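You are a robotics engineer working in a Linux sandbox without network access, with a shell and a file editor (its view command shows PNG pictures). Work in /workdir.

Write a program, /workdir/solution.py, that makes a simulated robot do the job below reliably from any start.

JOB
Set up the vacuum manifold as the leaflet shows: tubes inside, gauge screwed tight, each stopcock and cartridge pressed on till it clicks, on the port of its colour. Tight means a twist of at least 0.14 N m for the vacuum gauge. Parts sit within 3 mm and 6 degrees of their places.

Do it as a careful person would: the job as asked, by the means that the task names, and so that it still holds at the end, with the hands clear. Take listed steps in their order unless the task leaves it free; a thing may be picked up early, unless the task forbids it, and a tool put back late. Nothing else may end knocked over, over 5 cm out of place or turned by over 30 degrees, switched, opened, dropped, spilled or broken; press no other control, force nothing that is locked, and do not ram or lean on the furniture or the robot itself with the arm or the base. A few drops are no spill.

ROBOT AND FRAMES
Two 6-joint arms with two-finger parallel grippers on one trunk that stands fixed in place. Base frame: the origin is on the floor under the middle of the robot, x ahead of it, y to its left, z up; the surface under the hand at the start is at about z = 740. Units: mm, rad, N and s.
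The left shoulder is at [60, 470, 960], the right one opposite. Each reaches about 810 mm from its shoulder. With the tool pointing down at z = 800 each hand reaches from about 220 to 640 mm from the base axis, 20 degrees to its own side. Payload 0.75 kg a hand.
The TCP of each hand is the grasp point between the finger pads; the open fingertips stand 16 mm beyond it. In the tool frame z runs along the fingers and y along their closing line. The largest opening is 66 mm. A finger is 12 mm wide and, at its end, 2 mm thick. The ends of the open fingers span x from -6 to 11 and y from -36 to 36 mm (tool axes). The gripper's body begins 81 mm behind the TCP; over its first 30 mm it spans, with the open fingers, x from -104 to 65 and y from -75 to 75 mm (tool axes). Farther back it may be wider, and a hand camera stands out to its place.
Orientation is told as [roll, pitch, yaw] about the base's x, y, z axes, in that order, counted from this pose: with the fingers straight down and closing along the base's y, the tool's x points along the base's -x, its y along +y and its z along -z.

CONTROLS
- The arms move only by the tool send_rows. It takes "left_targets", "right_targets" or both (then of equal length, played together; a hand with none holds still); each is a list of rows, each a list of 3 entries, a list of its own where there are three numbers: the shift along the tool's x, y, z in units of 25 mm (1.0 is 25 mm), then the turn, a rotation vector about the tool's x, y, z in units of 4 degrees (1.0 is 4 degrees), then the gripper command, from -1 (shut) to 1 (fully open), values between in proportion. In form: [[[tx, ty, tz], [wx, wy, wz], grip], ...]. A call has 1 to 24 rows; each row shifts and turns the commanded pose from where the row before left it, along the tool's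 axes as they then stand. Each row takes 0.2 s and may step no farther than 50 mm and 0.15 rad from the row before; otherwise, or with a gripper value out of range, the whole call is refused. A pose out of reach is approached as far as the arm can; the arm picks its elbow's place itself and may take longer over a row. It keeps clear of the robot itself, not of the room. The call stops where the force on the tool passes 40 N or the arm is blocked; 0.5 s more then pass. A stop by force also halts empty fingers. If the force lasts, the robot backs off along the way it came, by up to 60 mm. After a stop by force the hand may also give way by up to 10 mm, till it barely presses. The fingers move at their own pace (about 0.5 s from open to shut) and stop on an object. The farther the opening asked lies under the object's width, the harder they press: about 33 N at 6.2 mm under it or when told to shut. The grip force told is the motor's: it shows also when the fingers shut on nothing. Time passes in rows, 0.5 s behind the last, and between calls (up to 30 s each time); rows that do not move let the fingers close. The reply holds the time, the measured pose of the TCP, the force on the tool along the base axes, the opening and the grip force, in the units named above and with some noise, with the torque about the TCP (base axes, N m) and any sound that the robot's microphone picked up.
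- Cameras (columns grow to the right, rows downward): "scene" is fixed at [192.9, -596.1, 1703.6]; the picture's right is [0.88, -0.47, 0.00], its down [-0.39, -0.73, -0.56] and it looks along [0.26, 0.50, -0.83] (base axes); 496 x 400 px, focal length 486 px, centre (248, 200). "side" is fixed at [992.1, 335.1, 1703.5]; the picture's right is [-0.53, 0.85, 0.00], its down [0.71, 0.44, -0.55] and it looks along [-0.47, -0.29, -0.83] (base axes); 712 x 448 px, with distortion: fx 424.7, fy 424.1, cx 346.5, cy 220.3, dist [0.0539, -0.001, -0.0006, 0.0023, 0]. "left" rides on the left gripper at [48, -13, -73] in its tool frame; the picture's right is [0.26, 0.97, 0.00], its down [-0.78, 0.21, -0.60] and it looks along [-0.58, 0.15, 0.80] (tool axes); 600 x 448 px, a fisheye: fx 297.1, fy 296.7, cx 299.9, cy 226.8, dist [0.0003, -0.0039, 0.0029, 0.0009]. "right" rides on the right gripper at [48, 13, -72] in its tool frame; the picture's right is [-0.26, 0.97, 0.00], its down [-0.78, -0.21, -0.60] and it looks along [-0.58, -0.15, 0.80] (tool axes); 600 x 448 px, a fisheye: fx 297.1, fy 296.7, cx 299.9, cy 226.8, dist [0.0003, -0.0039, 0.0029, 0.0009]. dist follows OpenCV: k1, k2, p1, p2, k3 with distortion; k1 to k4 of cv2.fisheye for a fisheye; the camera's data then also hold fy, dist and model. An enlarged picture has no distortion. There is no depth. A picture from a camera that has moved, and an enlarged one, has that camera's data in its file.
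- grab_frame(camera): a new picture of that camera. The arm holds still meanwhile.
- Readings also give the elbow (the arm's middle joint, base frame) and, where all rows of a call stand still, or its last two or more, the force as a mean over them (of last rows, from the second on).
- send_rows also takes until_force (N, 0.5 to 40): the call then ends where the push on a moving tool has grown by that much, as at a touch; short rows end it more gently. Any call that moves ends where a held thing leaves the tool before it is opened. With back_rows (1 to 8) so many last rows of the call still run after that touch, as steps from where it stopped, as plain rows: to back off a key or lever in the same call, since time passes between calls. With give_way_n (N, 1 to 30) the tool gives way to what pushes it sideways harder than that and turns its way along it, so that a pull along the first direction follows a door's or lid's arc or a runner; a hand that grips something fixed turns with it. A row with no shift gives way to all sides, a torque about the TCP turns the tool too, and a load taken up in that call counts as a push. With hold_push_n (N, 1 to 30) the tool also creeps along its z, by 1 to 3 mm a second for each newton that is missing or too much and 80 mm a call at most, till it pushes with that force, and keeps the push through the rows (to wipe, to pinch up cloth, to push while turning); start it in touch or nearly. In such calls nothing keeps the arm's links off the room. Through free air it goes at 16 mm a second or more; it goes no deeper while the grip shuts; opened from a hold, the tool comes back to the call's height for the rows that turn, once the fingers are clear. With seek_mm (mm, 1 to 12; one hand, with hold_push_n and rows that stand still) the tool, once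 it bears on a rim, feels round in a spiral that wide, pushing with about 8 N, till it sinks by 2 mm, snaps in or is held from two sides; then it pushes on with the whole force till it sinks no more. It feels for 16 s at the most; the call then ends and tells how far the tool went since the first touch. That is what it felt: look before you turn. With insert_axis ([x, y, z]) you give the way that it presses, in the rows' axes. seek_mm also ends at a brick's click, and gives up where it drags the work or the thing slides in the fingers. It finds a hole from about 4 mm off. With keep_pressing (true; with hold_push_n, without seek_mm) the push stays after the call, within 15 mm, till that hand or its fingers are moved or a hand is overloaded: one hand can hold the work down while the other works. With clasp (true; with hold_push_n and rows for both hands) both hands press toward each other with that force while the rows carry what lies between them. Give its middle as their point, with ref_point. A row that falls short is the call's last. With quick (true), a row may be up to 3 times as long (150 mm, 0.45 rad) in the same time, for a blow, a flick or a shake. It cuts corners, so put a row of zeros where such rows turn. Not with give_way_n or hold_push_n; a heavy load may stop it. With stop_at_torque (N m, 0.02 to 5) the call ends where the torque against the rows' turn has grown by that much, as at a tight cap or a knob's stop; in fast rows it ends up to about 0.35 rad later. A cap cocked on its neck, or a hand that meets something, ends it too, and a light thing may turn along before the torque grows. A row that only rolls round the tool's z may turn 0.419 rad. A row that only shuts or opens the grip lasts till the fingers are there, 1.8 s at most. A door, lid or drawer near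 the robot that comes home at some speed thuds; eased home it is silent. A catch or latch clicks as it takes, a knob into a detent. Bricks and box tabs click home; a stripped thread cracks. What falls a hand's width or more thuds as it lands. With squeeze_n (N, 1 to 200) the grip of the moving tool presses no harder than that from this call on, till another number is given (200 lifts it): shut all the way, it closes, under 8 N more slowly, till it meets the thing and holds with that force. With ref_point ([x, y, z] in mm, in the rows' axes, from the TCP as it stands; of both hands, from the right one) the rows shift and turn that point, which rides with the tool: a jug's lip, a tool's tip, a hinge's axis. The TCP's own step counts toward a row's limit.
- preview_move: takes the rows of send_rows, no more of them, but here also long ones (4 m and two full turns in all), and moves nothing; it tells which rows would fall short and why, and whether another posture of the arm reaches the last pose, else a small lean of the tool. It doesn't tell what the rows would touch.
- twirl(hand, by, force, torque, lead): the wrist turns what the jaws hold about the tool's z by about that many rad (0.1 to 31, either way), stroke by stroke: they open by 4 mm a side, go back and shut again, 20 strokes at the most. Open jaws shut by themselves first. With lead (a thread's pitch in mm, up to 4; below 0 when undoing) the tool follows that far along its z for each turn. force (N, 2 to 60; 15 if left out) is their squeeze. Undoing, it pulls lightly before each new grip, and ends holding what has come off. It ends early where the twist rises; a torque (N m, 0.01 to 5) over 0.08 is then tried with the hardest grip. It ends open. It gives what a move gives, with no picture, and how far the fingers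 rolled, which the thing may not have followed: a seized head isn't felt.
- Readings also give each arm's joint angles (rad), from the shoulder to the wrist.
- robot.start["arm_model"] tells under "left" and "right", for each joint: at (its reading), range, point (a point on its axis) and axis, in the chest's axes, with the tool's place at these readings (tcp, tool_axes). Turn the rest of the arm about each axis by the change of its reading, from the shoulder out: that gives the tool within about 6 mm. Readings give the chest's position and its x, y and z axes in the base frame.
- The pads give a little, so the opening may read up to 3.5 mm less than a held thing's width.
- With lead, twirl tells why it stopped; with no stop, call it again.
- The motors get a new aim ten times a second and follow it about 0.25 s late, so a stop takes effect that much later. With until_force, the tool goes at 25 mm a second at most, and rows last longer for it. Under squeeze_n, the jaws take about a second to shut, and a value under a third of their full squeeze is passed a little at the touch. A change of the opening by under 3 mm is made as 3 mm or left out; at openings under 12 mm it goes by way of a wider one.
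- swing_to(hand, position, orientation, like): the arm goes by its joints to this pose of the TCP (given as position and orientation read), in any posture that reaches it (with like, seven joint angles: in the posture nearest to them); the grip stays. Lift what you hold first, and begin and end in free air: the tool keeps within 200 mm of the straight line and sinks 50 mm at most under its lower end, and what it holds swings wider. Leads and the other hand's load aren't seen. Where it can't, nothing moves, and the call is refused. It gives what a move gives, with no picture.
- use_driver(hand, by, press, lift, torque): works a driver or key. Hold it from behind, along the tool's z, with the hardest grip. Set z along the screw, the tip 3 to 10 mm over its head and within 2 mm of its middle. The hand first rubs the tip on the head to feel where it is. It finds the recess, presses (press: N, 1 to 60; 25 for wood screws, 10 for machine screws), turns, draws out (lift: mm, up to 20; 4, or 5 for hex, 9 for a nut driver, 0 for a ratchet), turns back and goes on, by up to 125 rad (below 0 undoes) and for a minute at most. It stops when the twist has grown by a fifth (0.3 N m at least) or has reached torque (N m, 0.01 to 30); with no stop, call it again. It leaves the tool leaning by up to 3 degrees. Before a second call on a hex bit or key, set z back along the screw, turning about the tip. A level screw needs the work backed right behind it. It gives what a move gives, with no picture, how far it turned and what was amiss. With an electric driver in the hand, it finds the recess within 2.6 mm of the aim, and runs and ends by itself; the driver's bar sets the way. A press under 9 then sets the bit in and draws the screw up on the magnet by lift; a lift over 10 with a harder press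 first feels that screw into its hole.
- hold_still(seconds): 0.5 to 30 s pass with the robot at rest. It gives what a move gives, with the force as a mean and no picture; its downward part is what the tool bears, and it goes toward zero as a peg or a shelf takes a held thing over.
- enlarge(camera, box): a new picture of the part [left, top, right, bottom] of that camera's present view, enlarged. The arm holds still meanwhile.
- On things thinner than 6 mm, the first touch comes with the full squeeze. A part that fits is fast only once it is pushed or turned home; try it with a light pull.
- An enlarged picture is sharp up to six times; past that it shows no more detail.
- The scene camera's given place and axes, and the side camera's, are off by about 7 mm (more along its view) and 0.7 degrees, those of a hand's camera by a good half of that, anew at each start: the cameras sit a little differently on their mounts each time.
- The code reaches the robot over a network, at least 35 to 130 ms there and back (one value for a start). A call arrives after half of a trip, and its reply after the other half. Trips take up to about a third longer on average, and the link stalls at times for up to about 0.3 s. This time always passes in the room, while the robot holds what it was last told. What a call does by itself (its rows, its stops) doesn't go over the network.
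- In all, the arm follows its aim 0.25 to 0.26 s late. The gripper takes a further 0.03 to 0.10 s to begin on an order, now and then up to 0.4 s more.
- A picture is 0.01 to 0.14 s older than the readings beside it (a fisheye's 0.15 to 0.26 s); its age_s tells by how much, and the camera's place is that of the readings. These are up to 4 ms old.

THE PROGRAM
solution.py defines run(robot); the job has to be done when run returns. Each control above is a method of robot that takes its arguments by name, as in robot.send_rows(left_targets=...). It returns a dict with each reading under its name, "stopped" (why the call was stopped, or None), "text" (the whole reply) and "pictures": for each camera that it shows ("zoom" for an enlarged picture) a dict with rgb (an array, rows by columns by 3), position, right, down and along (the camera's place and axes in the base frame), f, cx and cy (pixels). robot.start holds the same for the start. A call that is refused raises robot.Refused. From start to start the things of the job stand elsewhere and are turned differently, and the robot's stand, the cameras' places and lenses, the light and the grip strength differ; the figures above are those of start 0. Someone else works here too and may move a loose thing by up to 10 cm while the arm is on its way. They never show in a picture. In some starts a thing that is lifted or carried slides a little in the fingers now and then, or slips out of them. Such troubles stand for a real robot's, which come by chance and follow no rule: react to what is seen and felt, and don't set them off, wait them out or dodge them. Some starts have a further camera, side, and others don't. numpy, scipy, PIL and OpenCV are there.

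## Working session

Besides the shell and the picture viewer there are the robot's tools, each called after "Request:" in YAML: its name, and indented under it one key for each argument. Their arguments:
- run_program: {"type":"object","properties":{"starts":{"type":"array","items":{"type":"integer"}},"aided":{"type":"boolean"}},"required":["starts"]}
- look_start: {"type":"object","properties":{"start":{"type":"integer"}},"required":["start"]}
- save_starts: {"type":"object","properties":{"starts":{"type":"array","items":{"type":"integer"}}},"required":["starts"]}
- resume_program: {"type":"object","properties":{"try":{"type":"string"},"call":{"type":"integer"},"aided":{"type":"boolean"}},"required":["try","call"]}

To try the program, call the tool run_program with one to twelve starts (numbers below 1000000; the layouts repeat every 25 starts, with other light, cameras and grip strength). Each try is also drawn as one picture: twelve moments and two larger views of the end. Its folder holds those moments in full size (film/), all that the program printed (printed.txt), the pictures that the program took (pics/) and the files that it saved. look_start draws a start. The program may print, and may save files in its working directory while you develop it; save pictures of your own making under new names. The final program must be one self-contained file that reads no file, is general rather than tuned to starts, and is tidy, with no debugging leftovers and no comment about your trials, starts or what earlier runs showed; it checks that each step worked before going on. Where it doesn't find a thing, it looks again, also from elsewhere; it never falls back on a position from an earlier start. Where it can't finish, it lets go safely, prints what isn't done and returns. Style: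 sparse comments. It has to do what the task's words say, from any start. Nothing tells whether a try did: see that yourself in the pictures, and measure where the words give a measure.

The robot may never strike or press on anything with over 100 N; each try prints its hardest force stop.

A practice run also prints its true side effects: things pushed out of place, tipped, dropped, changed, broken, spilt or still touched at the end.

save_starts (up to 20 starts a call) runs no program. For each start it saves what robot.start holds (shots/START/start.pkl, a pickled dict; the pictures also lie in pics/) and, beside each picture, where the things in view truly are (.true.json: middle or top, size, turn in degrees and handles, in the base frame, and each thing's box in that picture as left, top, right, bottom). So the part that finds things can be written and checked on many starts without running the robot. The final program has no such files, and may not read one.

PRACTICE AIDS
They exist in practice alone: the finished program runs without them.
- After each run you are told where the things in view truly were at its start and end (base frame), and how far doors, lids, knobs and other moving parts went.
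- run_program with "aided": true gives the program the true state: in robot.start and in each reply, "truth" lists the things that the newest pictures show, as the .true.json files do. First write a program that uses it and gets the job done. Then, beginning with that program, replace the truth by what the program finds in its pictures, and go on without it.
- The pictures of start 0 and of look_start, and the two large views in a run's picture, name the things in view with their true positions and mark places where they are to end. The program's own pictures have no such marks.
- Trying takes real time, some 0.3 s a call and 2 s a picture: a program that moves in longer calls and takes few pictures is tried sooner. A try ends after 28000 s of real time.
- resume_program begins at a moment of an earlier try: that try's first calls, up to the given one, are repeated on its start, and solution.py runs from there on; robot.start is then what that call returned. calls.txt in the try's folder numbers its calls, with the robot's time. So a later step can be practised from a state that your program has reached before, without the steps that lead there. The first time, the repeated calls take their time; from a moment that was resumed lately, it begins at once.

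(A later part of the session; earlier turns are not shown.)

Request:
run_program:
  starts: [13,14,15,16,17,18]
  aided: false

```text
start 13: the program ran to its end; ended at 1249 s after 629 calls; force stops 0; side effects: none; picture: runs/043_start13/film.png
truly, at the start (base frame, mm): manifold tank middle [481.0, 58.0, 793.0], turned -75.0 degrees; tube carrier middle [466.0, 351.0, 786.0], turned -80.0 degrees; manifold lid middle [635.0, 360.0, 763.0], turned -90.0 degrees; collection tube middle [659.0, -156.0, 787.0], turned -91.0 degrees; collection tube middle [658.0, -196.0, 787.0], turned -91.0 degrees; collection tube middle [657.0, -236.0, 787.0], turned -91.0 degrees; collection tube middle [657.0, -276.0, 787.0], turned -91.0 degrees; collection tube middle [656.0, -316.0, 787.0], turned -91.0 degrees; red stopcock middle [364.0, -304.0, 764.0], turned -89.0 degrees; red cartridge middle [581.0, -280.0, 782.0], turned -86.0 degrees; yellow stopcock middle [365.0, -384.0, 764.0], turned -89.0 degrees; yellow cartridge middle [572.0, -160.0, 782.0], turned -86.0 degrees; green stopcock middle [362.0, -224.0, 764.0], turned -89.0 degrees; green cartridge middle [584.0, -320.0, 782.0], turned -86.0 degrees; blue stopcock middle [363.0, -264.0, 764.0], turned -89.0 degrees; blue cartridge middle [578.0, -240.0, 782.0], turned -86.0 degrees
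truly, at the end (base frame, mm): manifold tank middle [326.0, 20.0, 793.0], turned -74.0 degrees; tube carrier middle [327.0, 19.0, 794.0], turned -74.0 degrees; manifold lid middle [326.0, 21.0, 855.0], turned -74.0 degrees; collection tube middle [325.0, -23.0, 794.0], turned -1.0 degrees; collection tube middle [315.0, 10.0, 794.0], turned -105.0 degrees; collection tube middle [305.0, 44.0, 794.0], turned -73.0 degrees; collection tube middle [295.0, 78.0, 794.0], turned -14.0 degrees; collection tube middle [285.0, 112.0, 794.0], turned -9.0 degrees; red stopcock middle [285.0, 111.0, 887.0], turned -74.0 degrees; red cartridge middle [284.0, 112.0, 933.0], turned -114.0 degrees; yellow stopcock middle [294.0, 77.0, 887.0], turned -76.0 degrees; yellow cartridge middle [294.0, 79.0, 933.0], turned -102.0 degrees; green stopcock middle [304.0, 44.0, 887.0], turned -74.0 degrees; green cartridge middle [304.0, 45.0, 933.0], turned -13.0 degrees; blue stopcock middle [313.0, 10.0, 887.0], turned -75.0 degrees; blue cartridge middle [313.0, 12.0, 933.0], turned -63.0 degrees
The manifold is set up.

start 14: the program ran to its end; ended at 1249 s after 587 calls; force stops 0; side effects: none; picture: runs/043_start14/film.png
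truly, at the start (base frame, mm): manifold tank middle [498.0, 0.0, 793.0], turned -87.0 degrees; tube carrier middle [403.0, 314.0, 786.0], turned -114.0 degrees; manifold lid middle [628.0, 343.0, 763.0], turned -89.0 degrees; collection tube middle [656.0, -163.0, 787.0], turned -97.0 degrees; collection tube middle [652.0, -203.0, 787.0], turned -97.0 degrees; collection tube middle [647.0, -243.0, 787.0], turned -97.0 degrees; collection tube middle [643.0, -283.0, 787.0], turned -97.0 degrees; collection tube middle [638.0, -322.0, 787.0], turned -97.0 degrees; red stopcock middle [356.0, -253.0, 764.0], turned -68.0 degrees; red cartridge middle [558.0, -309.0, 782.0], turned -97.0 degrees; yellow stopcock middle [386.0, -327.0, 764.0], turned -68.0 degrees; yellow cartridge middle [572.0, -190.0, 782.0], turned -97.0 degrees; green stopcock middle [326.0, -179.0, 764.0], turned -68.0 degrees; green cartridge middle [553.0, -349.0, 782.0], turned -97.0 degrees; blue stopcock middle [341.0, -216.0, 764.0], turned -68.0 degrees; blue cartridge middle [563.0, -270.0, 782.0], turned -97.0 degrees
truly, at the end (base frame, mm): manifold tank middle [312.0, 11.0, 793.0], turned -85.0 degrees; tube carrier middle [311.0, 10.0, 794.0], turned -85.0 degrees; manifold lid middle [311.0, 10.0, 855.0], turned -85.0 degrees; collection tube middle [299.0, -30.0, 794.0], turned 3.0 degrees; collection tube middle [296.0, 4.0, 794.0], turned -116.0 degrees; collection tube middle [294.0, 39.0, 794.0], turned -5.0 degrees; collection tube middle [292.0, 75.0, 794.0], turned -10.0 degrees; collection tube middle [288.0, 109.0, 794.0], turned -32.0 degrees; red stopcock middle [288.0, 107.0, 887.0], turned -86.0 degrees; red cartridge middle [288.0, 108.0, 933.0], turned -115.0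 degrees; yellow stopcock middle [291.0, 72.0, 887.0], turned -86.0 degrees; yellow cartridge middle [291.0, 74.0, 933.0], turned -104.0 degrees; green stopcock middle [294.0, 37.0, 887.0], turned -86.0 degrees; green cartridge middle [293.0, 39.0, 933.0], turned -25.0 degrees; blue stopcock middle [296.0, 2.0, 887.0], turned -86.0 degrees; blue cartridge middle [296.0, 4.0, 933.0], turned -65.0 degrees
The manifold is set up.

start 15: the program ran to its end; ended at 1227 s after 583 calls; force stops 0; side effects: none; picture: runs/043_start15/film.png
truly, at the start (base frame, mm): manifold tank middle [531.0, 49.0, 793.0], turned -108.0 degrees; tube carrier middle [455.0, 362.0, 786.0], turned -69.0 degrees; manifold lid middle [628.0, 361.0, 763.0], turned -93.0 degrees; collection tube middle [694.0, -260.0, 787.0], turned -106.0 degrees; collection tube middle [683.0, -298.0, 787.0], turned -106.0 degrees; collection tube middle [672.0, -337.0, 787.0], turned -106.0 degrees; collection tube middle [661.0, -375.0, 787.0], turned -106.0 degrees; collection tube middle [651.0, -414.0, 787.0], turned -106.0 degrees; red stopcock middle [382.0, -181.0, 764.0], turned -93.0 degrees; red cartridge middle [543.0, -385.0, 782.0], turned -91.0 degrees; yellow stopcock middle [379.0, -261.0, 764.0], turned -93.0 degrees; yellow cartridge middle [545.0, -265.0, 782.0], turned -91.0 degrees; green stopcock middle [386.0, -101.0, 764.0], turned -93.0 degrees; green cartridge middle [543.0, -425.0, 782.0], turned -91.0 degrees; blue stopcock middle [384.0, -141.0, 764.0], turned -93.0 degrees; blue cartridge middle [544.0, -345.0, 782.0], turned -91.0 degrees
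truly, at the end (base frame, mm): manifold tank middle [319.0, 77.0, 793.0], turned -80.0 degrees; tube carrier middle [319.0, 77.0, 794.0], turned -79.0 degrees; manifold lid middle [318.0, 77.0, 855.0], turned -80.0 degrees; collection tube middle [313.0, 36.0, 794.0], turned -13.0 degrees; collection tube middle [305.0, 69.0, 794.0], turned -110.0 degrees; collection tube middle [300.0, 104.0, 794.0], turned -39.0 degrees; collection tube middle [293.0, 139.0, 794.0], turned -51.0 degrees; collection tube middle [287.0, 172.0, 794.0], turned -49.0 degrees; red stopcock middle [285.0, 171.0, 887.0], turned -79.0 degrees; red cartridge middle [285.0, 173.0, 933.0], turned -100.0 degrees; yellow stopcock middle [292.0, 137.0, 887.0], turned -80.0 degrees; yellow cartridge middle [291.0, 139.0, 933.0], turned 10.0 degrees; green stopcock middle [298.0, 102.0, 887.0], turned -79.0 degrees; green cartridge middle [297.0, 105.0, 933.0], turned -70.0 degrees; blue stopcock middle [304.0, 68.0, 887.0], turned -79.0 degrees; blue cartridge middle [304.0, 70.0, 933.0], turned -80.0 degrees
The manifold is set up.

start 16: the program ran to its end; ended at 1252 s after 603 calls; force stops 0; side effects: none; picture: runs/043_start16/film.png
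truly, at the start (base frame, mm): manifold tank middle [499.0, 64.0, 793.0], turned -113.0 degrees; tube carrier middle [445.0, 381.0, 786.0], turned -81.0 degrees; manifold lid middle [622.0, 374.0, 763.0], turned -89.0 degrees; collection tube middle [649.0, -135.0, 787.0], turned -91.0 degrees; collection tube middle [649.0, -175.0, 787.0], turned -91.0 degrees; collection tube middle [648.0, -215.0, 787.0], turned -91.0 degrees; collection tube middle [648.0, -255.0, 787.0], turned -91.0 degrees; collection tube middle [647.0, -295.0, 787.0], turned -91.0 degrees; red stopcock middle [412.0, -272.0, 764.0], turned -99.0 degrees; red cartridge middle [582.0, -385.0, 782.0], turned -90.0 degrees; yellow stopcock middle [400.0, -351.0, 764.0], turned -99.0 degrees; yellow cartridge middle [582.0, -265.0, 782.0], turned -90.0 degrees; green stopcock middle [424.0, -193.0, 764.0], turned -99.0 degrees; green cartridge middle [581.0, -425.0, 782.0], turned -90.0 degrees; blue stopcock middle [418.0, -232.0, 764.0], turned -99.0 degrees; blue cartridge middle [582.0, -345.0, 782.0], turned -90.0 degrees
truly, at the end (base frame, mm): manifold tank middle [303.0, 10.0, 793.0], turned -90.0 degrees; tube carrier middle [303.0, 10.0, 794.0], turned -90.0 degrees; manifold lid middle [302.0, 10.0, 855.0], turned -90.0 degrees; collection tube middle [289.0, -31.0, 794.0], turned -4.0 degrees; collection tube middle [288.0, 40.0, 794.0], turned -11.0 degrees; collection tube middle [289.0, 76.0, 794.0], turned -8.0 degrees; collection tube middle [289.0, 111.0, 794.0], turned -8.0 degrees; red stopcock middle [288.0, 108.0, 887.0], turned -90.0 degrees; red cartridge middle [288.0, 110.0, 933.0], turned -111.0 degrees; yellow stopcock middle [287.0, 73.0, 887.0], turned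 -91.0 degrees; yellow cartridge middle [287.0, 75.0, 933.0], turned 9.0 degrees; green stopcock middle [287.0, 38.0, 887.0], turned -90.0 degrees; green cartridge middle [287.0, 40.0, 933.0], turned -9.0 degrees; blue stopcock middle [287.0, 3.0, 887.0], turned -90.0 degrees; blue cartridge middle [287.0, 5.0, 933.0], turned -70.0 degrees; purple stopcock middle [287.0, -32.0, 887.0], turned -91.0 degrees
The manifold is set up.

start 17: the program ran to its end; ended at 1321 s after 638 calls; force stops 15, the hardest at 40 N; side effects: none; picture: runs/043_start17/film.png
truly, at the start (base frame, mm): manifold tank middle [464.0, 48.0, 793.0], turned -64.0 degrees; tube carrier middle [460.0, 379.0, 786.0], turned -74.0 degrees; manifold lid middle [626.0, 366.0, 763.0], turned -87.0 degrees; collection tube middle [656.0, -113.0, 787.0], turned -89.0 degrees; collection tube middle [657.0, -153.0, 787.0], turned -89.0 degrees; collection tube middle [658.0, -193.0, 787.0], turned -89.0 degrees; collection tube middle [658.0, -232.0, 787.0], turned -89.0 degrees; collection tube middle [659.0, -272.0, 787.0], turned -89.0 degrees; red stopcock middle [351.0, -227.0, 764.0], turned -67.0 degrees; red cartridge middle [579.0, -302.0, 782.0], turned -77.0 degrees; yellow stopcock middle [382.0, -301.0, 764.0], turned -67.0 degrees; yellow cartridge middle [551.0, -185.0, 782.0], turned -77.0 degrees; green stopcock middle [320.0, -153.0, 764.0], turned -67.0 degrees; green cartridge middle [588.0, -341.0, 782.0], turned -77.0 degrees; blue stopcock middle [336.0, -190.0, 764.0], turned -67.0 degrees; blue cartridge middle [570.0, -263.0, 782.0], turned -77.0 degrees
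truly, at the end (base frame, mm): manifold tank middle [358.0, 28.0, 793.0], turned -60.0 degrees; tube carrier middle [359.0, 27.0, 794.0], turned -60.0 degrees; manifold lid middle [357.0, 29.0, 855.0], turned -60.0 degrees; collection tube middle [366.0, -14.0, 794.0], turned 18.0 degrees; collection tube middle [349.0, 16.0, 794.0], turned -90.0 degrees; collection tube middle [332.0, 45.0, 794.0], turned -84.0 degrees; collection tube middle [314.0, 76.0, 794.0], turned -88.0 degrees; collection tube middle [296.0, 106.0, 794.0], turned -20.0 degrees; red stopcock middle [295.0, 106.0, 887.0], turned -61.0 degrees; red cartridge middle [294.0, 108.0, 933.0], turned -110.0 degrees; yellow stopcock middle [312.0, 76.0, 887.0], turned -62.0 degrees; yellow cartridge middle [312.0, 78.0, 933.0], turned 19.0 degrees; green stopcock middle [330.0, 46.0, 887.0], turned -61.0 degrees; green cartridge middle [328.0, 47.0, 933.0], turned -22.0 degrees; blue stopcock middle [347.0, 15.0, 887.0], turned -61.0 degrees; blue cartridge middle [346.0, 17.0, 933.0], turned -49.0 degrees
The manifold is set up.

start 18: the program ran to its end; ended at 1248 s after 588 calls; force stops 0; side effects: none; picture: runs/043_start18/film.png
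truly, at the start (base frame, mm): manifold tank middle [510.0, 26.0, 793.0], turned -84.0 degrees; tube carrier middle [454.0, 321.0, 786.0], turned -70.0 degrees; manifold lid middle [635.0, 360.0, 763.0], turned -90.0 degrees; collection tube middle [662.0, -242.0, 787.0], turned -69.0 degrees; collection tube middle [676.0, -280.0, 787.0], turned -69.0 degrees; collection tube middle [690.0, -317.0, 787.0], turned -69.0 degrees; collection tube middle [704.0, -355.0, 787.0], turned -69.0 degrees; collection tube middle [718.0, -392.0, 787.0], turned -69.0 degrees; red stopcock middle [375.0, -286.0, 764.0], turned -61.0 degrees; red cartridge middle [551.0, -291.0, 782.0], turned -91.0 degrees; yellow stopcock middle [414.0, -356.0, 764.0], turned -61.0 degrees; yellow cartridge middle [554.0, -171.0, 782.0], turned -91.0 degrees; green stopcock middle [337.0, -215.0, 764.0], turned -61.0 degrees; green cartridge middle [550.0, -331.0, 782.0], turned -91.0 degrees; blue stopcock middle [356.0, -251.0, 764.0], turned -61.0 degrees; blue cartridge middle [552.0, -251.0, 782.0], turned -91.0 degrees
truly, at the end (base frame, mm): manifold tank middle [330.0, 13.0, 793.0], turned -79.0 degrees; tube carrier middle [331.0, 13.0, 794.0], turned -79.0 degrees; manifold lid middle [329.0, 12.0, 855.0], turned -79.0 degrees; collection tube middle [325.0, -29.0, 794.0], turned -79.0 degrees; collection tube middle [318.0, 6.0, 794.0], turned -68.0 degrees; collection tube middle [311.0, 39.0, 794.0], turned 42.0 degrees; collection tube middle [304.0, 75.0, 794.0], turned 71.0 degrees; collection tube middle [298.0, 109.0, 794.0], turned 26.0 degrees; red stopcock middle [296.0, 106.0, 887.0], turned -80.0 degrees; red cartridge middle [295.0, 108.0, 933.0], turned -110.0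 degrees; yellow stopcock middle [302.0, 71.0, 887.0], turned -81.0 degrees; yellow cartridge middle [302.0, 73.0, 933.0], turned -109.0 degrees; green stopcock middle [309.0, 37.0, 887.0], turned -81.0 degrees; green cartridge middle [309.0, 39.0, 933.0], turned -81.0 degrees; blue stopcock middle [315.0, 3.0, 887.0], turned -80.0 degrees; blue cartridge middle [315.0, 4.0, 933.0], turned -80.0 degrees
The manifold is set up.
```

View /workdir/runs/043_start17/film.png

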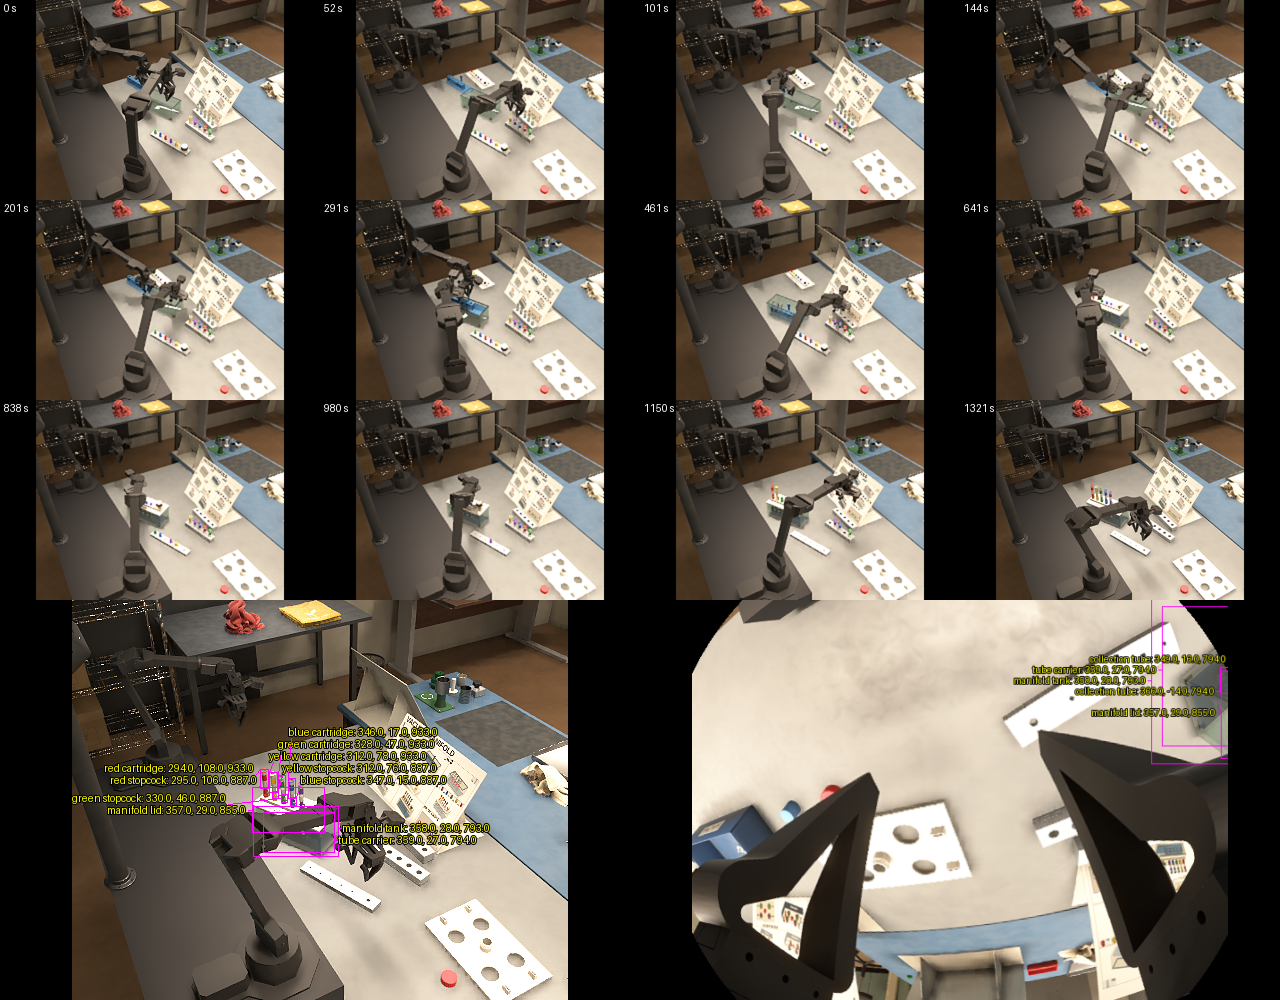

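```bash
cd /workdir && ls runs/043_start17 runs/043_start17/film && cat runs/043_start17/printed.txt && head -5 runs/043_start17/calls.txt && grep -n -i -E "force|stop" runs/043_start17/calls.txt | cut -c1-220 | head -60
```

```text
runs/043_start17:
calls.txt
film
film.png
pics
printed.txt
solution.py

runs/043_start17/film:
00_0s.png
01_52s.png
02_101s.png
03_144s.png
04_201s.png
05_291s.png
06_461s.png
07_641s.png
08_838s.png
09_980s.png
10_1150s.png
11_1321s.png
The manifold is set up.
1 2.1 s swing_to
2 3.7 s swing_to
3 5.6 s send_rows
4 8.2 s send_rows
5 8.3 s enlarge
```

```bash
cd /workdir && awk '{print $4}' runs/043_start17/calls.txt | sort | uniq -c; awk 'NF>4' runs/043_start17/calls.txt | head; ls runs/043_start17/pics | wc -l; ls runs/043_start17/pics | tail -12; sed -n 1,140p runs/043_start17/calls.txt | awk '{printf "%s:%s:%s  ", $1,$2,substr($4,1,4)}'
```

```text
    180 enlarge
     10 grab_frame
    446 send_rows
      2 swing_to
388
675_zoom.json
675_zoom.png
683_zoom.json
683_zoom.png
685_zoom.json
685_zoom.png
690_zoom.json
690_zoom.png
692_zoom.json
692_zoom.png
694_zoom.json
694_zoom.png
1:2.1:swin  2:3.7:swin  3:5.6:send  4:8.2:send  5:8.3:enla  6:9.9:send  7:9.9:grab  8:14.1:send  9:14.2:enla  10:17.9:send  11:17.9:grab  12:21.9:send  13:22.0:enla  14:26.9:send  15:27.0:grab  16:29.6:send  17:29.7:enla  18:31.2:send  19:31.2:enla  20:36.1:send  21:38.7:send  22:38.8:enla  23:40.4:send  24:40.4:grab  25:52.3:send  26:52.4:enla  27:56.6:send  28:56.7:enla  29:58.2:grab  30:62.8:send  31:62.9:grab  32:70.0:send  33:70.0:grab  34:79.8:send  35:79.9:enla  36:83.6:send  37:83.7:grab  38:89.8:send  39:89.8:grab  40:94.9:send  41:95.0:enla  42:101.1:send  43:101.2:enla  44:106.8:send  45:111.7:send  46:111.8:enla  47:114.9:send  48:115.0:enla  49:115.7:grab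  50:116.7:enla  51:118.8:send  52:121.0:send  53:123.2:send  54:125.0:send  55:127.6:send  56:127.7:enla  57:134.1:send  58:134.2:enla  59:135.9:send  60:138.3:send  61:138.4:enla  62:144.3:send  63:145.1:send  64:145.2:enla  65:147.1:send  66:149.3:send  67:149.4:enla  68:151.1:send  69:152.3:send  70:154.3:send  71:156.2:send  72:158.0:send  73:159.9:send  74:161.9:send  75:163.8:send  76:165.7:send  77:167.5:send  78:169.4:send  79:171.4:send  80:173.7:send  81:175.8:send  82:181.2:send  83:185.3:send  84:185.4:enla  85:189.0:send  86:189.1:enla  87:191.2:send  88:193.6:send  89:193.7:enla  90:199.2:send  91:199.3:enla  92:201.3:send  93:203.5:send  94:203.6:enla  95:204.9:send  96:206.1:send  97:208.1:send  98:210.0:send  99:211.8:send  100:213.7:send  101:215.6:send  102:217.5:send  103:219.3:send  104:221.2:send  105:226.6:send  106:228.2:send  107:230.2:send  108:232.4:send  109:234.6:send  110:239.3:send  111:242.5:send  112:242.6:enla  113:249.6:send  114:251.6:send  115:251.7:enla  116:253.8:send  117:256.2:send  118:256.3:enla  119:258.1:send  120:260.1:send  121:262.1:send  122:262.2:enla  123:267.0:send  124:272.4:send  125:274.0:send  126:274.1:enla  127:274.6:enla  128:276.0:send  129:277.2:send  130:278.4:send  131:279.6:send  132:280.8:send  133:282.0:send  134:282.1:enla  135:284.5:send  136:285.7:send  137:291.1:send  138:291.2:enla  139:295.3:send  140:297.9:send  
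```

```bash
cd /workdir && cat src/h_job.py && cat tmp/devsol.py
```

```text
# ---------------------------------------------------------------- the job

THREAD_TOP = -4.6  # the gauge's foot under the port's top as the thread begins
GAUGE_SEAT = -9.7
SOCKET = 9.0  # how deep a stopcock or a cartridge sits
STROKE = 2.6
TIGHT = 0.27  # N m as read, of which up to 0.1 is the wrist's friction


class Job(Handling):
    port_hues = gauge_port = None

    def prepare(self):
        for arm in self.arms:
            home = self.home(arm)
            angles = Rotation.from_matrix(home[:3, :3] @ DOWN).as_euler('xyz')
            self.call('swing_to', hand=arm.side, position=list(home[:3, 3]), orientation=list(angles),
                      like=[0, 0, 0, 1.7, 0, 1.4, 0])
            arm.aim = home
        self.jaws((self.left, OPEN), (self.right, OPEN))
        room = self.room
        for thing in room.things:
            room.forget(thing)
        for arm, things in ((self.left, [room.carrier, room.lid, room.tank]),
                            (self.right, [room.cocks, room.cartridges, room.tubes, room.tank])):
            side = np.sign(arm.shoulder[1])
            points = [(x, side * y) for x, y in ((420, 300), (600, 320), (480, 80), (330, 200), (600, 200), (480, 450),
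                                                 (660, 420), (330, 400), (400, 0))]
            for point in points:
                self.travel(arm, self.look_pose(arm, [*point, TABLE], 340))
                if self.calibrate_lens(arm):
                    break
            self.survey(arm, things, points)
            if room.tank.spot is not None:
                self.locate(arm, room.tank)
            self.park(arm)
        for thing in room.things:
            if thing.spot is None:
                raise Failed(f'the {thing.name} is not found')

    def tank_place(self):
        """A free place for the tank at which the right hand reaches all the ports and the left hand its middle."""
        tank, left, right = self.room.tank, self.left, self.right
        lid = RIM - LID_PLUG + PORT_TOP
        grips, options = [(*GAUGE_PORT, lid + 45), (*PORTS[0], lid + 95), np.add(KNOB, [0, 0, RIM + 15])], []
        for x, y, yaw in itertools.product(range(300, 500, 10), range(-60, 121, 10), range(-125, -50, 5)):
            T = shift(x, y, TABLE) @ spin(yaw)
            gauge, port, knob = apply(T, grips)
            if apply(T, [(-130, -58, 0), (130, -58, 0)])[:, 0].min() > 240:
                cost = (3 * max(right.stretch(pinch(0, 0, gauge)) - 565, 0)
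                        + max(right.stretch(pinch(right.bearing(port), 30, port)) - 560, 0)
                        + max(left.stretch(pinch(0, 0, knob)) - 570, 0)
                        + 0.03 * apart(T, tank.pose)[0] + 5 * apart(T, tank.pose)[1])
                options.append((cost, T))
        clearance = self.room.obstacles(skip=[tank])
        ring = Shape(8).rect(-130, 130, -58, 58, 0).points
        walls = np.vstack([ring + [0, 0, z] for z in (3, 14, 26, 45, 80)])
        best = np.inf, tank.pose
        for cost, T in sorted(options, key=lambda option: option[0]):
            if cost > best[0]:
                break
            least = clearance(apply(T, walls), table=False)
            if least > 8 and cost + 2 * max(25 - least, 0) < best[0]:
                way = np.vstack([apply(between(tank.pose, T, share), walls) for share in (0.2, 0.4, 0.6, 0.8)])
                if clearance(way, table=False) > 8:
                    best = cost + 2 * max(25 - least, 0), T
        return best[1]

    def grip_tank(self, goal):
        """Both hands take the tank by its end walls; tells whether they hold it."""
        tank = self.room.tank
        clearance, tilts = self.room.obstacles(skip=[tank]), range(0, 50, 5)
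        for arm, end in ((self.left, -125.7), (self.right, 125.7)):
            grips = [pinch(90, tilt, (end, 0, RIM - 16)) for tilt in tilts]
            # Near full stretch the joints' friction reads as a large force.
            merits = [min(0.5, *self.merits(arm, [tank.pose @ grip, goal @ grip], 34, 45, clearance))
                      - max(arm.stretch(tank.pose @ grip) - 470, 0) / 200 - lean / 400
                      for lean, grip in zip(tilts, grips)]
            if self.reach_for(arm, tank, grips[np.argmax(merits)], 34, 40) is None:
                return False
        self.jaws((self.left, 0.0), (self.right, 0.0))
        return all(4 < arm.gap < 13 for arm in self.arms)

    def carry_tank(self, goal):
        tank = self.room.tank
        grips = {arm: inv(tank.pose) @ arm.place() for arm in self.arms}
        for _ in range(8):
            start = tank.pose
            count = int(max(apart(start, goal)[0], 130 * apart(start, goal)[1]) / 5) + 2
            poses = [shift(z=z) @ start for z in (2, 4, 6)]
            poses += [shift(z=6) @ between(start, goal, (i + 1) / count) for i in range(count)]
            poses += [shift(z=z) @ goal for z in (6, 4, 2, 0, 0)]
            push = [-2, -4, -5] + [-5] * count + [-5, -5, -4, -2, 0]
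            with suppress(Stopped):
                self.send({arm: arm.rows_along([arm.solve(T @ grips[arm]) for T in poses], push) for arm in self.arms})
            tank.put(between(*(arm.place() @ inv(grips[arm]) for arm in self.arms), 0.5))
            if apart(tank.pose, goal)[0] < 12 or min(arm.gap for arm in self.arms) < 4:
                return

    def draw_tank(self):
        """Moves the tank to where the right hand can work on all of it."""
        tank = self.room.tank
        for _ in range(4):
            goal = self.tank_place()
            if apart(tank.pose, goal)[0] < 20 and apart(tank.pose, goal)[1] < 0.2:
                return
            if self.grip_tank(goal):
                self.carry_tank(goal)
            self.jaws((self.left, 34), (self.right, 34))
            for arm in self.arms:
                self.rise(arm, 45)
            self.park(self.right)
            self.locate(self.left, tank)
        raise Failed('the tank cannot be drawn near')

    def grip_for(self, thing, point, opening, rise):
        """A grip of the left hand across the carrier or the lid that also suits its way into the tank."""
        arm, options = self.left, list(itertools.product((0, 180), range(0, 35, 5)))
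        grips, over = [pinch(heading, tilt, point) for heading, tilt in options], shift(z=RIM) @ self.room.tank.pose
        merits = np.minimum(self.merits(arm, thing.pose @ grips, opening, rise, self.room.obstacles(skip=[thing])),
                            self.merits(arm, over @ grips, opening, 25, lambda _: 10))
        return grips[np.argmax(merits - np.array(options)[:, 1] / 150)]

    def fetch(self, thing, point, width, opening, load):
        arm = self.left
        for _ in range(4):
            seen = self.reach_for(arm, thing, self.grip_for(thing, point, opening, 60), opening, 40)
            if seen is None:
                continue
            if self.close_on(arm, thing, seen, point, width, thing.body.corners()):
                thing.carried, arm.load = True, load
                self.rise(arm, 40)
                self.inspect(arm)
                return
            self.rise(arm, 40)
        raise Failed(f'the {thing.name} could not be taken')

    def watch(self):
        """Where the tank is for the left hand, from one picture of the right camera that also shows what is held."""
        arm, tank = self.left, self.room.tank
        here = arm.place() @ arm.held.pose
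        X = inv(self.right.place() @ self.right.lens)
        corners = np.vstack([apply(here, arm.held.corners), apply(tank.pose, tank.body.corners())])
        view = self.picture(self.right, apply(X, corners))
        view.blockers.append((hand_solids(arm.gap), X @ arm.place(), 3.0))
        held = refit(view, arm.held.shape, X @ here, (4, 0.015), [range(-12, 13, 3)] * 2 + [(-4, 0, 4), [0], [0], [0]])
        seen = self.measure(self.right, tank, view, [(arm.held.cover, held.X, 1.0)])
        if seen is None:
            return None
        if held.score < 0.7:
            return tank.pose
        return level(here @ inv(self.right.place() @ self.right.lens @ held.X) @ seen)

    def hover(self, thing):
        """Brings what the left hand holds just over the tank's rim; gives the tank's pose."""
        arm, tank = self.left, self.room.tank
        for _ in range(3):
            before = tank.pose
            self.travel(self.right, self.look_pose(self.right, apply(before, [20, 0, RIM + 45]), 310, (35, 25)), OPEN)
            self.travel(arm, shift(z=RIM + 18) @ before @ inv(arm.held.pose))
            self.inspect(arm)
            seen = self.watch()
            if seen is not None and apart(seen, before)[0] < 12:
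                self.align(arm, seen, RIM + 12)
                closer = self.watch()
                return seen if closer is None or apart(closer, seen)[0] > 7 else closer
            self.park(arm)
            self.locate(self.right, tank)
        raise Failed(f'the {thing.name} could not be brought over the tank')

    def dip_in(self, rim, dip):
        """Dips one end of the held thing into the rim, leads it up to the wall there, and levels it lower down."""
        arm = self.left
        poses = [rim @ twist([x, 0, z, 0, np.radians(dip) * share, 0]) @ inv(arm.held.pose)
                 for x, z, share in ((-3, 5 + 2 * dip, 1), (-3, -1, 1), (1, -2, 1), (1, -9, 0.5), (0, -15, 0))]
        self.slide(arm, poses[0], step=4)
        self.settle(arm, poses[0], arm.held.pose[:3, 3], 1.0, 4)
        self.follow(arm, arm.line([arm.place()] + poses[1:], 2), free=False)
        self.inspect(arm)
        return self.height_over(arm, rim) < -9 and lean_of(inv(rim) @ arm.place() @ arm.held.pose) < 2.2

    def set_in(self, thing, seat, dip, opening, rise):
        """Lowers the carrier or the lid onto its seat in the tank and lets go."""
        arm = self.left
        for aside in ASIDE:
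            goal = self.hover(thing) @ shift(z=seat)
            if self.dip_in(goal @ shift(*aside, RIM - seat), dip):
                if RIM - seat > 25:
                    self.lower(arm, goal, 10, step=6)
                if self.lower(arm, goal, -3, push=1.5, step=2.5) < 3:
                    thing.stand(goal, TABLE + seat)
                    self.let_go(arm, opening, rise)
                    return
            self.lower(arm, goal, RIM - seat + 20)
        raise Failed(f'the {thing.name} does not go into the tank')

    def sits(self, arm, thing):
        """Looks whether the carrier or the lid lies level on its seat."""
        seen = self.locate(arm, thing)
        return lean_of(seen) < 1.8 and abs(seen[2, 3] - thing.height) < 4

    def put_in_tank(self, thing, seat, dip, point, width, opening, rise, load):
        arm = self.left
        for _ in range(3):
            if thing.fallen and not arm.held:
                self.park(self.right)
                far, angle = apart(self.locate(arm, thing), shift(z=seat) @ self.room.tank.pose)
                if far < 9 and angle < 0.04:
                    thing.stand(thing.pose, TABLE + seat)
                    if self.sits(arm, thing):
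                        return self.park(arm)
            if not arm.held:
                self.fetch(thing, point, width, opening, load)
            self.set_in(thing, seat, dip, opening - 2, rise)
            if self.sits(arm, thing):
                return self.park(arm)
        raise Failed(f'the {thing.name} does not sit in the tank')

    def put_carrier(self):
        self.put_in_tank(self.room.carrier, TANK_FLOOR, 4.5, KNOB, 18, 32, 70, 1.5)

    def centre_carrier(self):
        """The carrier has some play, and the tubes push it aside: slides it back to the middle of the tank."""
        arm, tank, carrier = self.left, self.room.tank, self.room.carrier
        holes = np.c_[PORTS, np.zeros(len(PORTS))]
        self.park(self.right)
        for leeway in (1.3, 1.6, 2.0, 2.4, 2.8):
            rim, seen = self.locate(arm, tank), self.measure(arm, carrier)
            seen = self.locate(arm, carrier) if seen is None else seen
            miss, turn = (apply(rim, [0, 0, RIM]) - apply(seen, [0, 0, 30]))[:2], wrap(yaw_of(rim) - yaw_of(seen))
            if np.abs(apply(shift(*miss) @ seen @ spin(turn), holes) - apply(seen, holes)).max() < leeway:
                return
            seen = self.reach_for(arm, carrier, self.grip_for(carrier, KNOB_TOP, 28, 40), 28, 45)
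            if seen is not None and self.close_on(arm, carrier, seen, KNOB_TOP, 18, [KNOB_TOP]):
                goal = shift(*miss) @ seen @ spin(turn) @ inv(arm.held.pose)
                self.slide(arm, goal)
                self.settle(arm, goal, arm.held.pose[:3, 3], 0.7)
                self.let_go(arm, 28, 50)
        raise Failed('the tube carrier cannot be centred')

    def put_lid(self):
        self.put_in_tank(self.room.lid, RIM - LID_PLUG, 2.5, BAR, 29.5, 46, 50, 3.5)

    def take(self, rack, key, seat, opening, depth):
        """The right hand takes a part out of its rack, in a grip that also suits its seat."""
        if key not in rack.parts:
            self.stand_up(rack, key)
        arm, (kind, position) = self.right, rack.parts[key]
        part, tilts = Part(kind), [0] if kind is GAUGE else range(15, 50, 5)
        headings = HEADINGS[np.abs(wrap(2 * HEADINGS)) <= 50] if kind is STOPCOCK else HEADINGS
        for _ in range(4):
            clearance, options = self.room.obstacles(without=key), []
            for tilt in tilts:
                grips = [pinch(heading, tilt, kind.point) for heading in headings]
                here = self.merits(arm, rack.pose @ shift(*position) @ grips, opening, 60, clearance)
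                there = self.merits(arm, seat @ grips, opening, depth + 20, clearance)
                merits = np.minimum(here, there if kind is STOPCOCK else there.max()) + 0.05 * here
                options.append((merits.max() - abs(tilt - 27) / 100, tilt, grips[merits.argmax()]))
            local = shift(*position) @ max(options)[2]
            seen = self.reach_for(arm, rack, local, opening, kind.length - kind.grip + 20)
            if seen is None:
                continue
            if self.close_on(arm, part, seen @ shift(*position), kind.point, 2 * kind.radius, kind.corners):
                del rack.parts[key]
                self.room.part, part.carried = part, True
                self.rise(arm, rack.body.points[:, 2].max() - kind.foot + 12, 5)
                self.inspect(arm)
                return
            self.rise(arm, 40)
        raise Failed(f'a {kind.name} could not be taken')

    def facing(self, thing, seat, opening, depth):
        """The seat of the held round part, turned to where the hand has most room."""
        seats = np.array([seat @ spin(heading) for heading in HEADINGS])
        poses = thing.pose @ seats @ inv(self.right.held.pose)
        return seats[self.merits(self.right, poses, opening, depth + 20, self.room.obstacles()).argmax()]

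    def put_tube(self, i):
        arm, carrier = self.right, self.room.carrier
        position = (*PORTS[i], 4.0)
        if not arm.held:
            self.take(self.room.tubes, ('tube', 4 - i), carrier.pose @ shift(*position) @ shift(z=12), 27, RIM - 20)
        for aside in ASIDE:
            seat = self.facing(carrier, shift(*position) @ shift(*aside, 12), 27, RIM - 20) @ shift(z=-12)
            goal = self.present(arm, carrier, seat, [RIM - TANK_FLOOR + 12, HOLE_TOP + 4])
            self.align(arm, goal, HOLE_TOP + 1, 1.4)
            if self.lower(arm, goal, HOLE_TOP - 16) < HOLE_TOP - 10:
                self.lower(arm, goal, 10)
                carrier.parts['tube', i] = TUBE, position
                self.let_go(arm, 22, 60)
                return
            self.rise(arm, 30)
        raise Failed('a tube does not go into the carrier')

    def roll(self, goal, height, angle, push=0.0, step=0.1):
        """Rolls the right wrist to this angle, with the gauge's axis kept on the port's."""
        arm = self.right
        yaw, turn = yaw_of(inv(goal) @ arm.place() @ arm.held.pose), angle - arm.q[5]
        turns = np.linspace(0, np.degrees(turn), int(abs(turn) / step) + 2)[1:]
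        path = [arm.solve(goal @ shift(z=height) @ spin(yaw - t) @ inv(arm.held.pose)) for t in turns]
        with suppress(Stopped):
            self.send({arm: arm.rows_along(path, push) + arm.still(2)})

    def twist_felt(self):
        return self.right.reply['right_wrist_torque'][2]

    def start_gauge(self):
        """Sets the held gauge into its port and turns it into the thread; gives the port's pose."""
        arm, lid = self.right, self.room.lid
        for aside in ASIDE:
            seat = shift(*np.add(GAUGE_PORT, aside), PORT_TOP)
            seat = seat @ spin(np.degrees(arm.solve(lid.pose @ seat @ inv(arm.held.pose))[5] + STROKE))
            goal = self.present(arm, lid, seat, [30, 8])
            self.align(arm, goal, 4)
            self.lower(arm, goal, THREAD_TOP - 1, push=1.5, step=2)
            if self.height_over(arm, goal) < THREAD_TOP + 2.5:
                arm.held.fast = True
                self.roll(goal, THREAD_TOP - 1.5, STROKE, push=2)
                self.inspect(arm)
                if self.height_over(arm, goal) < THREAD_TOP + 1.2:
                    return goal
                self.roll(goal, THREAD_TOP + 3, -STROKE - 0.3)
                arm.held.fast = False
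            self.rise(arm, 25)
        raise Failed('the gauge does not find its thread')

    def tighten_gauge(self, goal):
        """Screws the gauge down stroke by stroke, in a grip that slips before the thread could strip."""
        arm = self.right
        for stroke in range(1, 9):
            height = max(THREAD_TOP - 1.25 * stroke, GAUGE_SEAT)
            self.jaws((arm, 52))
            self.roll(goal, height, -STROKE, step=0.13)
            self.jaws((arm, 0.0), squeeze_n=22 if stroke < 5 else 30)
            if arm.gap < 34:
                arm.held.lost = True
                raise Lost('the gauge has come out of its port')
            tight = 0
            for _ in range(20):
                if arm.q[5] > (STROKE + 0.2 if tight else STROKE - 0.3):
                    break
                turn = 0.15 if tight else min(1.0 if stroke > 1 else 2.5, STROKE - arm.q[5])
                self.roll(goal, height - 1, arm.q[5] + turn, push=0.5, step=0.04 if tight else 0.08)
                tight = tight + 1 if self.twist_felt() > TIGHT else 0
                if tight > 1:
                    return
        raise Failed('the gauge does not get tight')

    def put_gauge(self):
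        arm, lid = self.right, self.room.lid
        if self.port_hues is None:
            self.port_hues = self.read_colours(lid, range(len(PORTS)))
        if not arm.held:
            self.take(self.room.cocks, ('gauge', 0), lid.pose @ shift(*GAUGE_PORT, PORT_TOP), 56, 20)
        if not arm.held.fast:
            self.gauge_port = self.start_gauge()
        self.tighten_gauge(self.gauge_port)
        lid.parts['gauge', 0] = GAUGE, (*GAUGE_PORT, PORT_TOP + GAUGE_SEAT)
        self.let_go(arm, 56, 45)

    def read_colours(self, thing, keys):
        """The hues, as complex numbers, of these ports or parts of the thing."""
        thing.hues = {}
        self.locate(self.right, thing, lambda: all(abs(thing.hues.get(key, 0)) > 0.08 for key in keys))
        return np.array([thing.hues[key] for key in keys])

    def match(self, rack):
        """For each port, the key of the rack's part that has its colour."""
        keys = [key for key, (kind, _) in rack.parts.items() if kind is not GAUGE]
        misses = np.abs(np.angle(np.outer(self.port_hues, self.read_colours(rack, keys).conj())))
        return [keys[j] for j in linear_sum_assignment(misses ** 2)[1]]

    def press(self, goal, kind):
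        """Presses the held part down and eases off again, harder each time, till it clicks."""
        arm = self.right
        for push in (10, 13, 16, 19):
            # A stopcock cannot be turned once it has clicked.
            if kind is STOPCOCK and self.inspect(arm) and abs(yaw_of(inv(goal) @ arm.place() @ arm.held.pose)) > 1.5:
                self.lower(arm, goal, 0.5, push=1, step=2)
            seated = arm.solve(shift(z=-0.5) @ goal @ inv(arm.held.pose))
            ramp = push * np.array([0.3, 0.5, 0.7, 0.85, 1, 1, 1, 1, 0.7, 0.4, 0.15, 0.05])
            self.heard = ''
            with suppress(Stopped):
                self.follow(arm, [seated] * len(ramp), ramp, free=False)
            if 'snap' in self.heard or 'click' in self.heard:
                return True
            if self.height_over(arm, goal) < -2.5:
                self.inspect(arm)
        return False

    def straighten(self):
        """A cartridge has some play in its socket: sets it upright before it is let go."""
        arm = self.right
        for _ in range(3):
            if not self.inspect(arm) or lean_of(arm.place() @ arm.held.pose) < 1.1:
                return
            with suppress(Stopped):
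                self.lower(arm, level(arm.place() @ arm.held.pose), 0, push=1, step=1)

    def put_part(self, rack, kind, i, height):
        """Presses the part that has the colour of port i home at this height of the lid."""
        arm, lid, opening = self.right, self.room.lid, 34
        if not rack.order:
            rack.order = self.match(rack)
        if not arm.held:
            self.take(rack, rack.order[i], lid.pose @ shift(*PORTS[i], height), opening - 2, SOCKET)
        for aside in ASIDE:
            seat = shift(*np.add(PORTS[i], aside), height)
            if kind is CARTRIDGE:
                seat = self.facing(lid, seat, opening, SOCKET)
            goal, short = self.insert(arm, lid, seat, SOCKET)
            if short < SOCKET - 2 and self.press(goal, kind):
                lid.parts[kind.name, i] = kind, (*PORTS[i], height)
                if kind is CARTRIDGE:
                    self.straighten()
                self.let_go(arm, opening, 50)
                return
            self.rise(arm, 25)
        raise Failed(f'a {kind.name} does not click in')

    def put_cock(self, i):
        self.put_part(self.room.cocks, STOPCOCK, i, PORT_TOP - SOCKET)

    def put_cartridge(self, i):
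        self.put_part(self.room.cartridges, CARTRIDGE, i, PORT_TOP + STOPCOCK.length - 2 * SOCKET)

    def check(self):
        """Looks whether the lid still lies on the tank and each port bears the cartridge of its colour."""
        lid = self.room.lid
        hues = self.read_colours(lid, [(CARTRIDGE.name, i) for i in range(len(PORTS))])
        if np.abs(np.angle(hues / self.port_hues)).max() > 0.6 or not self.sits(self.right, lid):
            raise Failed('the manifold does not look as it should')
        self.park(self.right)

    def regain(self):
        """Brings the hands into free air after a mishap, and notes what has fallen."""
        for arm in self.arms:
            held = arm.held
            if held and (held.lost or not held.thing.carried):
                if held.thing.carried:
                    held.thing.drop(held.last)
                self.let_go(arm, min(arm.gap + 20, OPEN), 20)
            elif not held and arm.grip == 0:
                self.jaws((arm, min(arm.gap + 20, OPEN)))
        for arm in self.arms:
            if not (arm.held and arm.held.fast):
                self.back_off(arm)
        if self.right.held and self.right.held.thing.fallen:
            self.set_down(self.right, self.right.held.origin)

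    def attempt(self, step, *arguments):
        """Does a step, and takes it up again after a mishap."""
        for _ in range(4):
            try:
                return step(*arguments)
            except Failed as failure:
                print('Trying again:', failure)
                with suppress(Failed):
                    self.regain()
        return step(*arguments)

    def give_up(self):
        with suppress(Failed):
            self.regain()
        for arm in self.arms:
            with suppress(Failed):
                if arm.held and arm.held.fast:
                    self.let_go(arm, OPEN, 50)
                elif arm.held:
                    self.set_down(arm, arm.held.origin)
                self.park(arm)

    def steps(self):
        def each(name, step):
            return [(f'{name} {i + 1}', step, i) for i in range(len(PORTS))]

        return [('finding the things', self.prepare), ('drawing the tank near', self.draw_tank),
                ('tube carrier', self.put_carrier), *each('tube', self.put_tube),
                ('centring the carrier', self.centre_carrier), ('lid', self.put_lid), ('gauge', self.put_gauge),
                *each('stopcock', self.put_cock), *each('cartridge', self.put_cartridge), ('last check', self.check)]


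def run(robot):
    job = Job(robot)
    steps = job.steps()
    for i, (_, step, *arguments) in enumerate(steps):
        try:
            job.attempt(step, *arguments)
        except Exception as failure:
            print(f'Stopped: {failure}. Not done:', ', '.join(name for name, *_ in steps[i:]))
            job.give_up()
            return
    print('The manifold is set up.')
import sys; sys.path.insert(0,'/workdir')
from dev import *
def run(robot):
    N['dump']=1
    steps(Job(Proxy(robot)),ALL)
```

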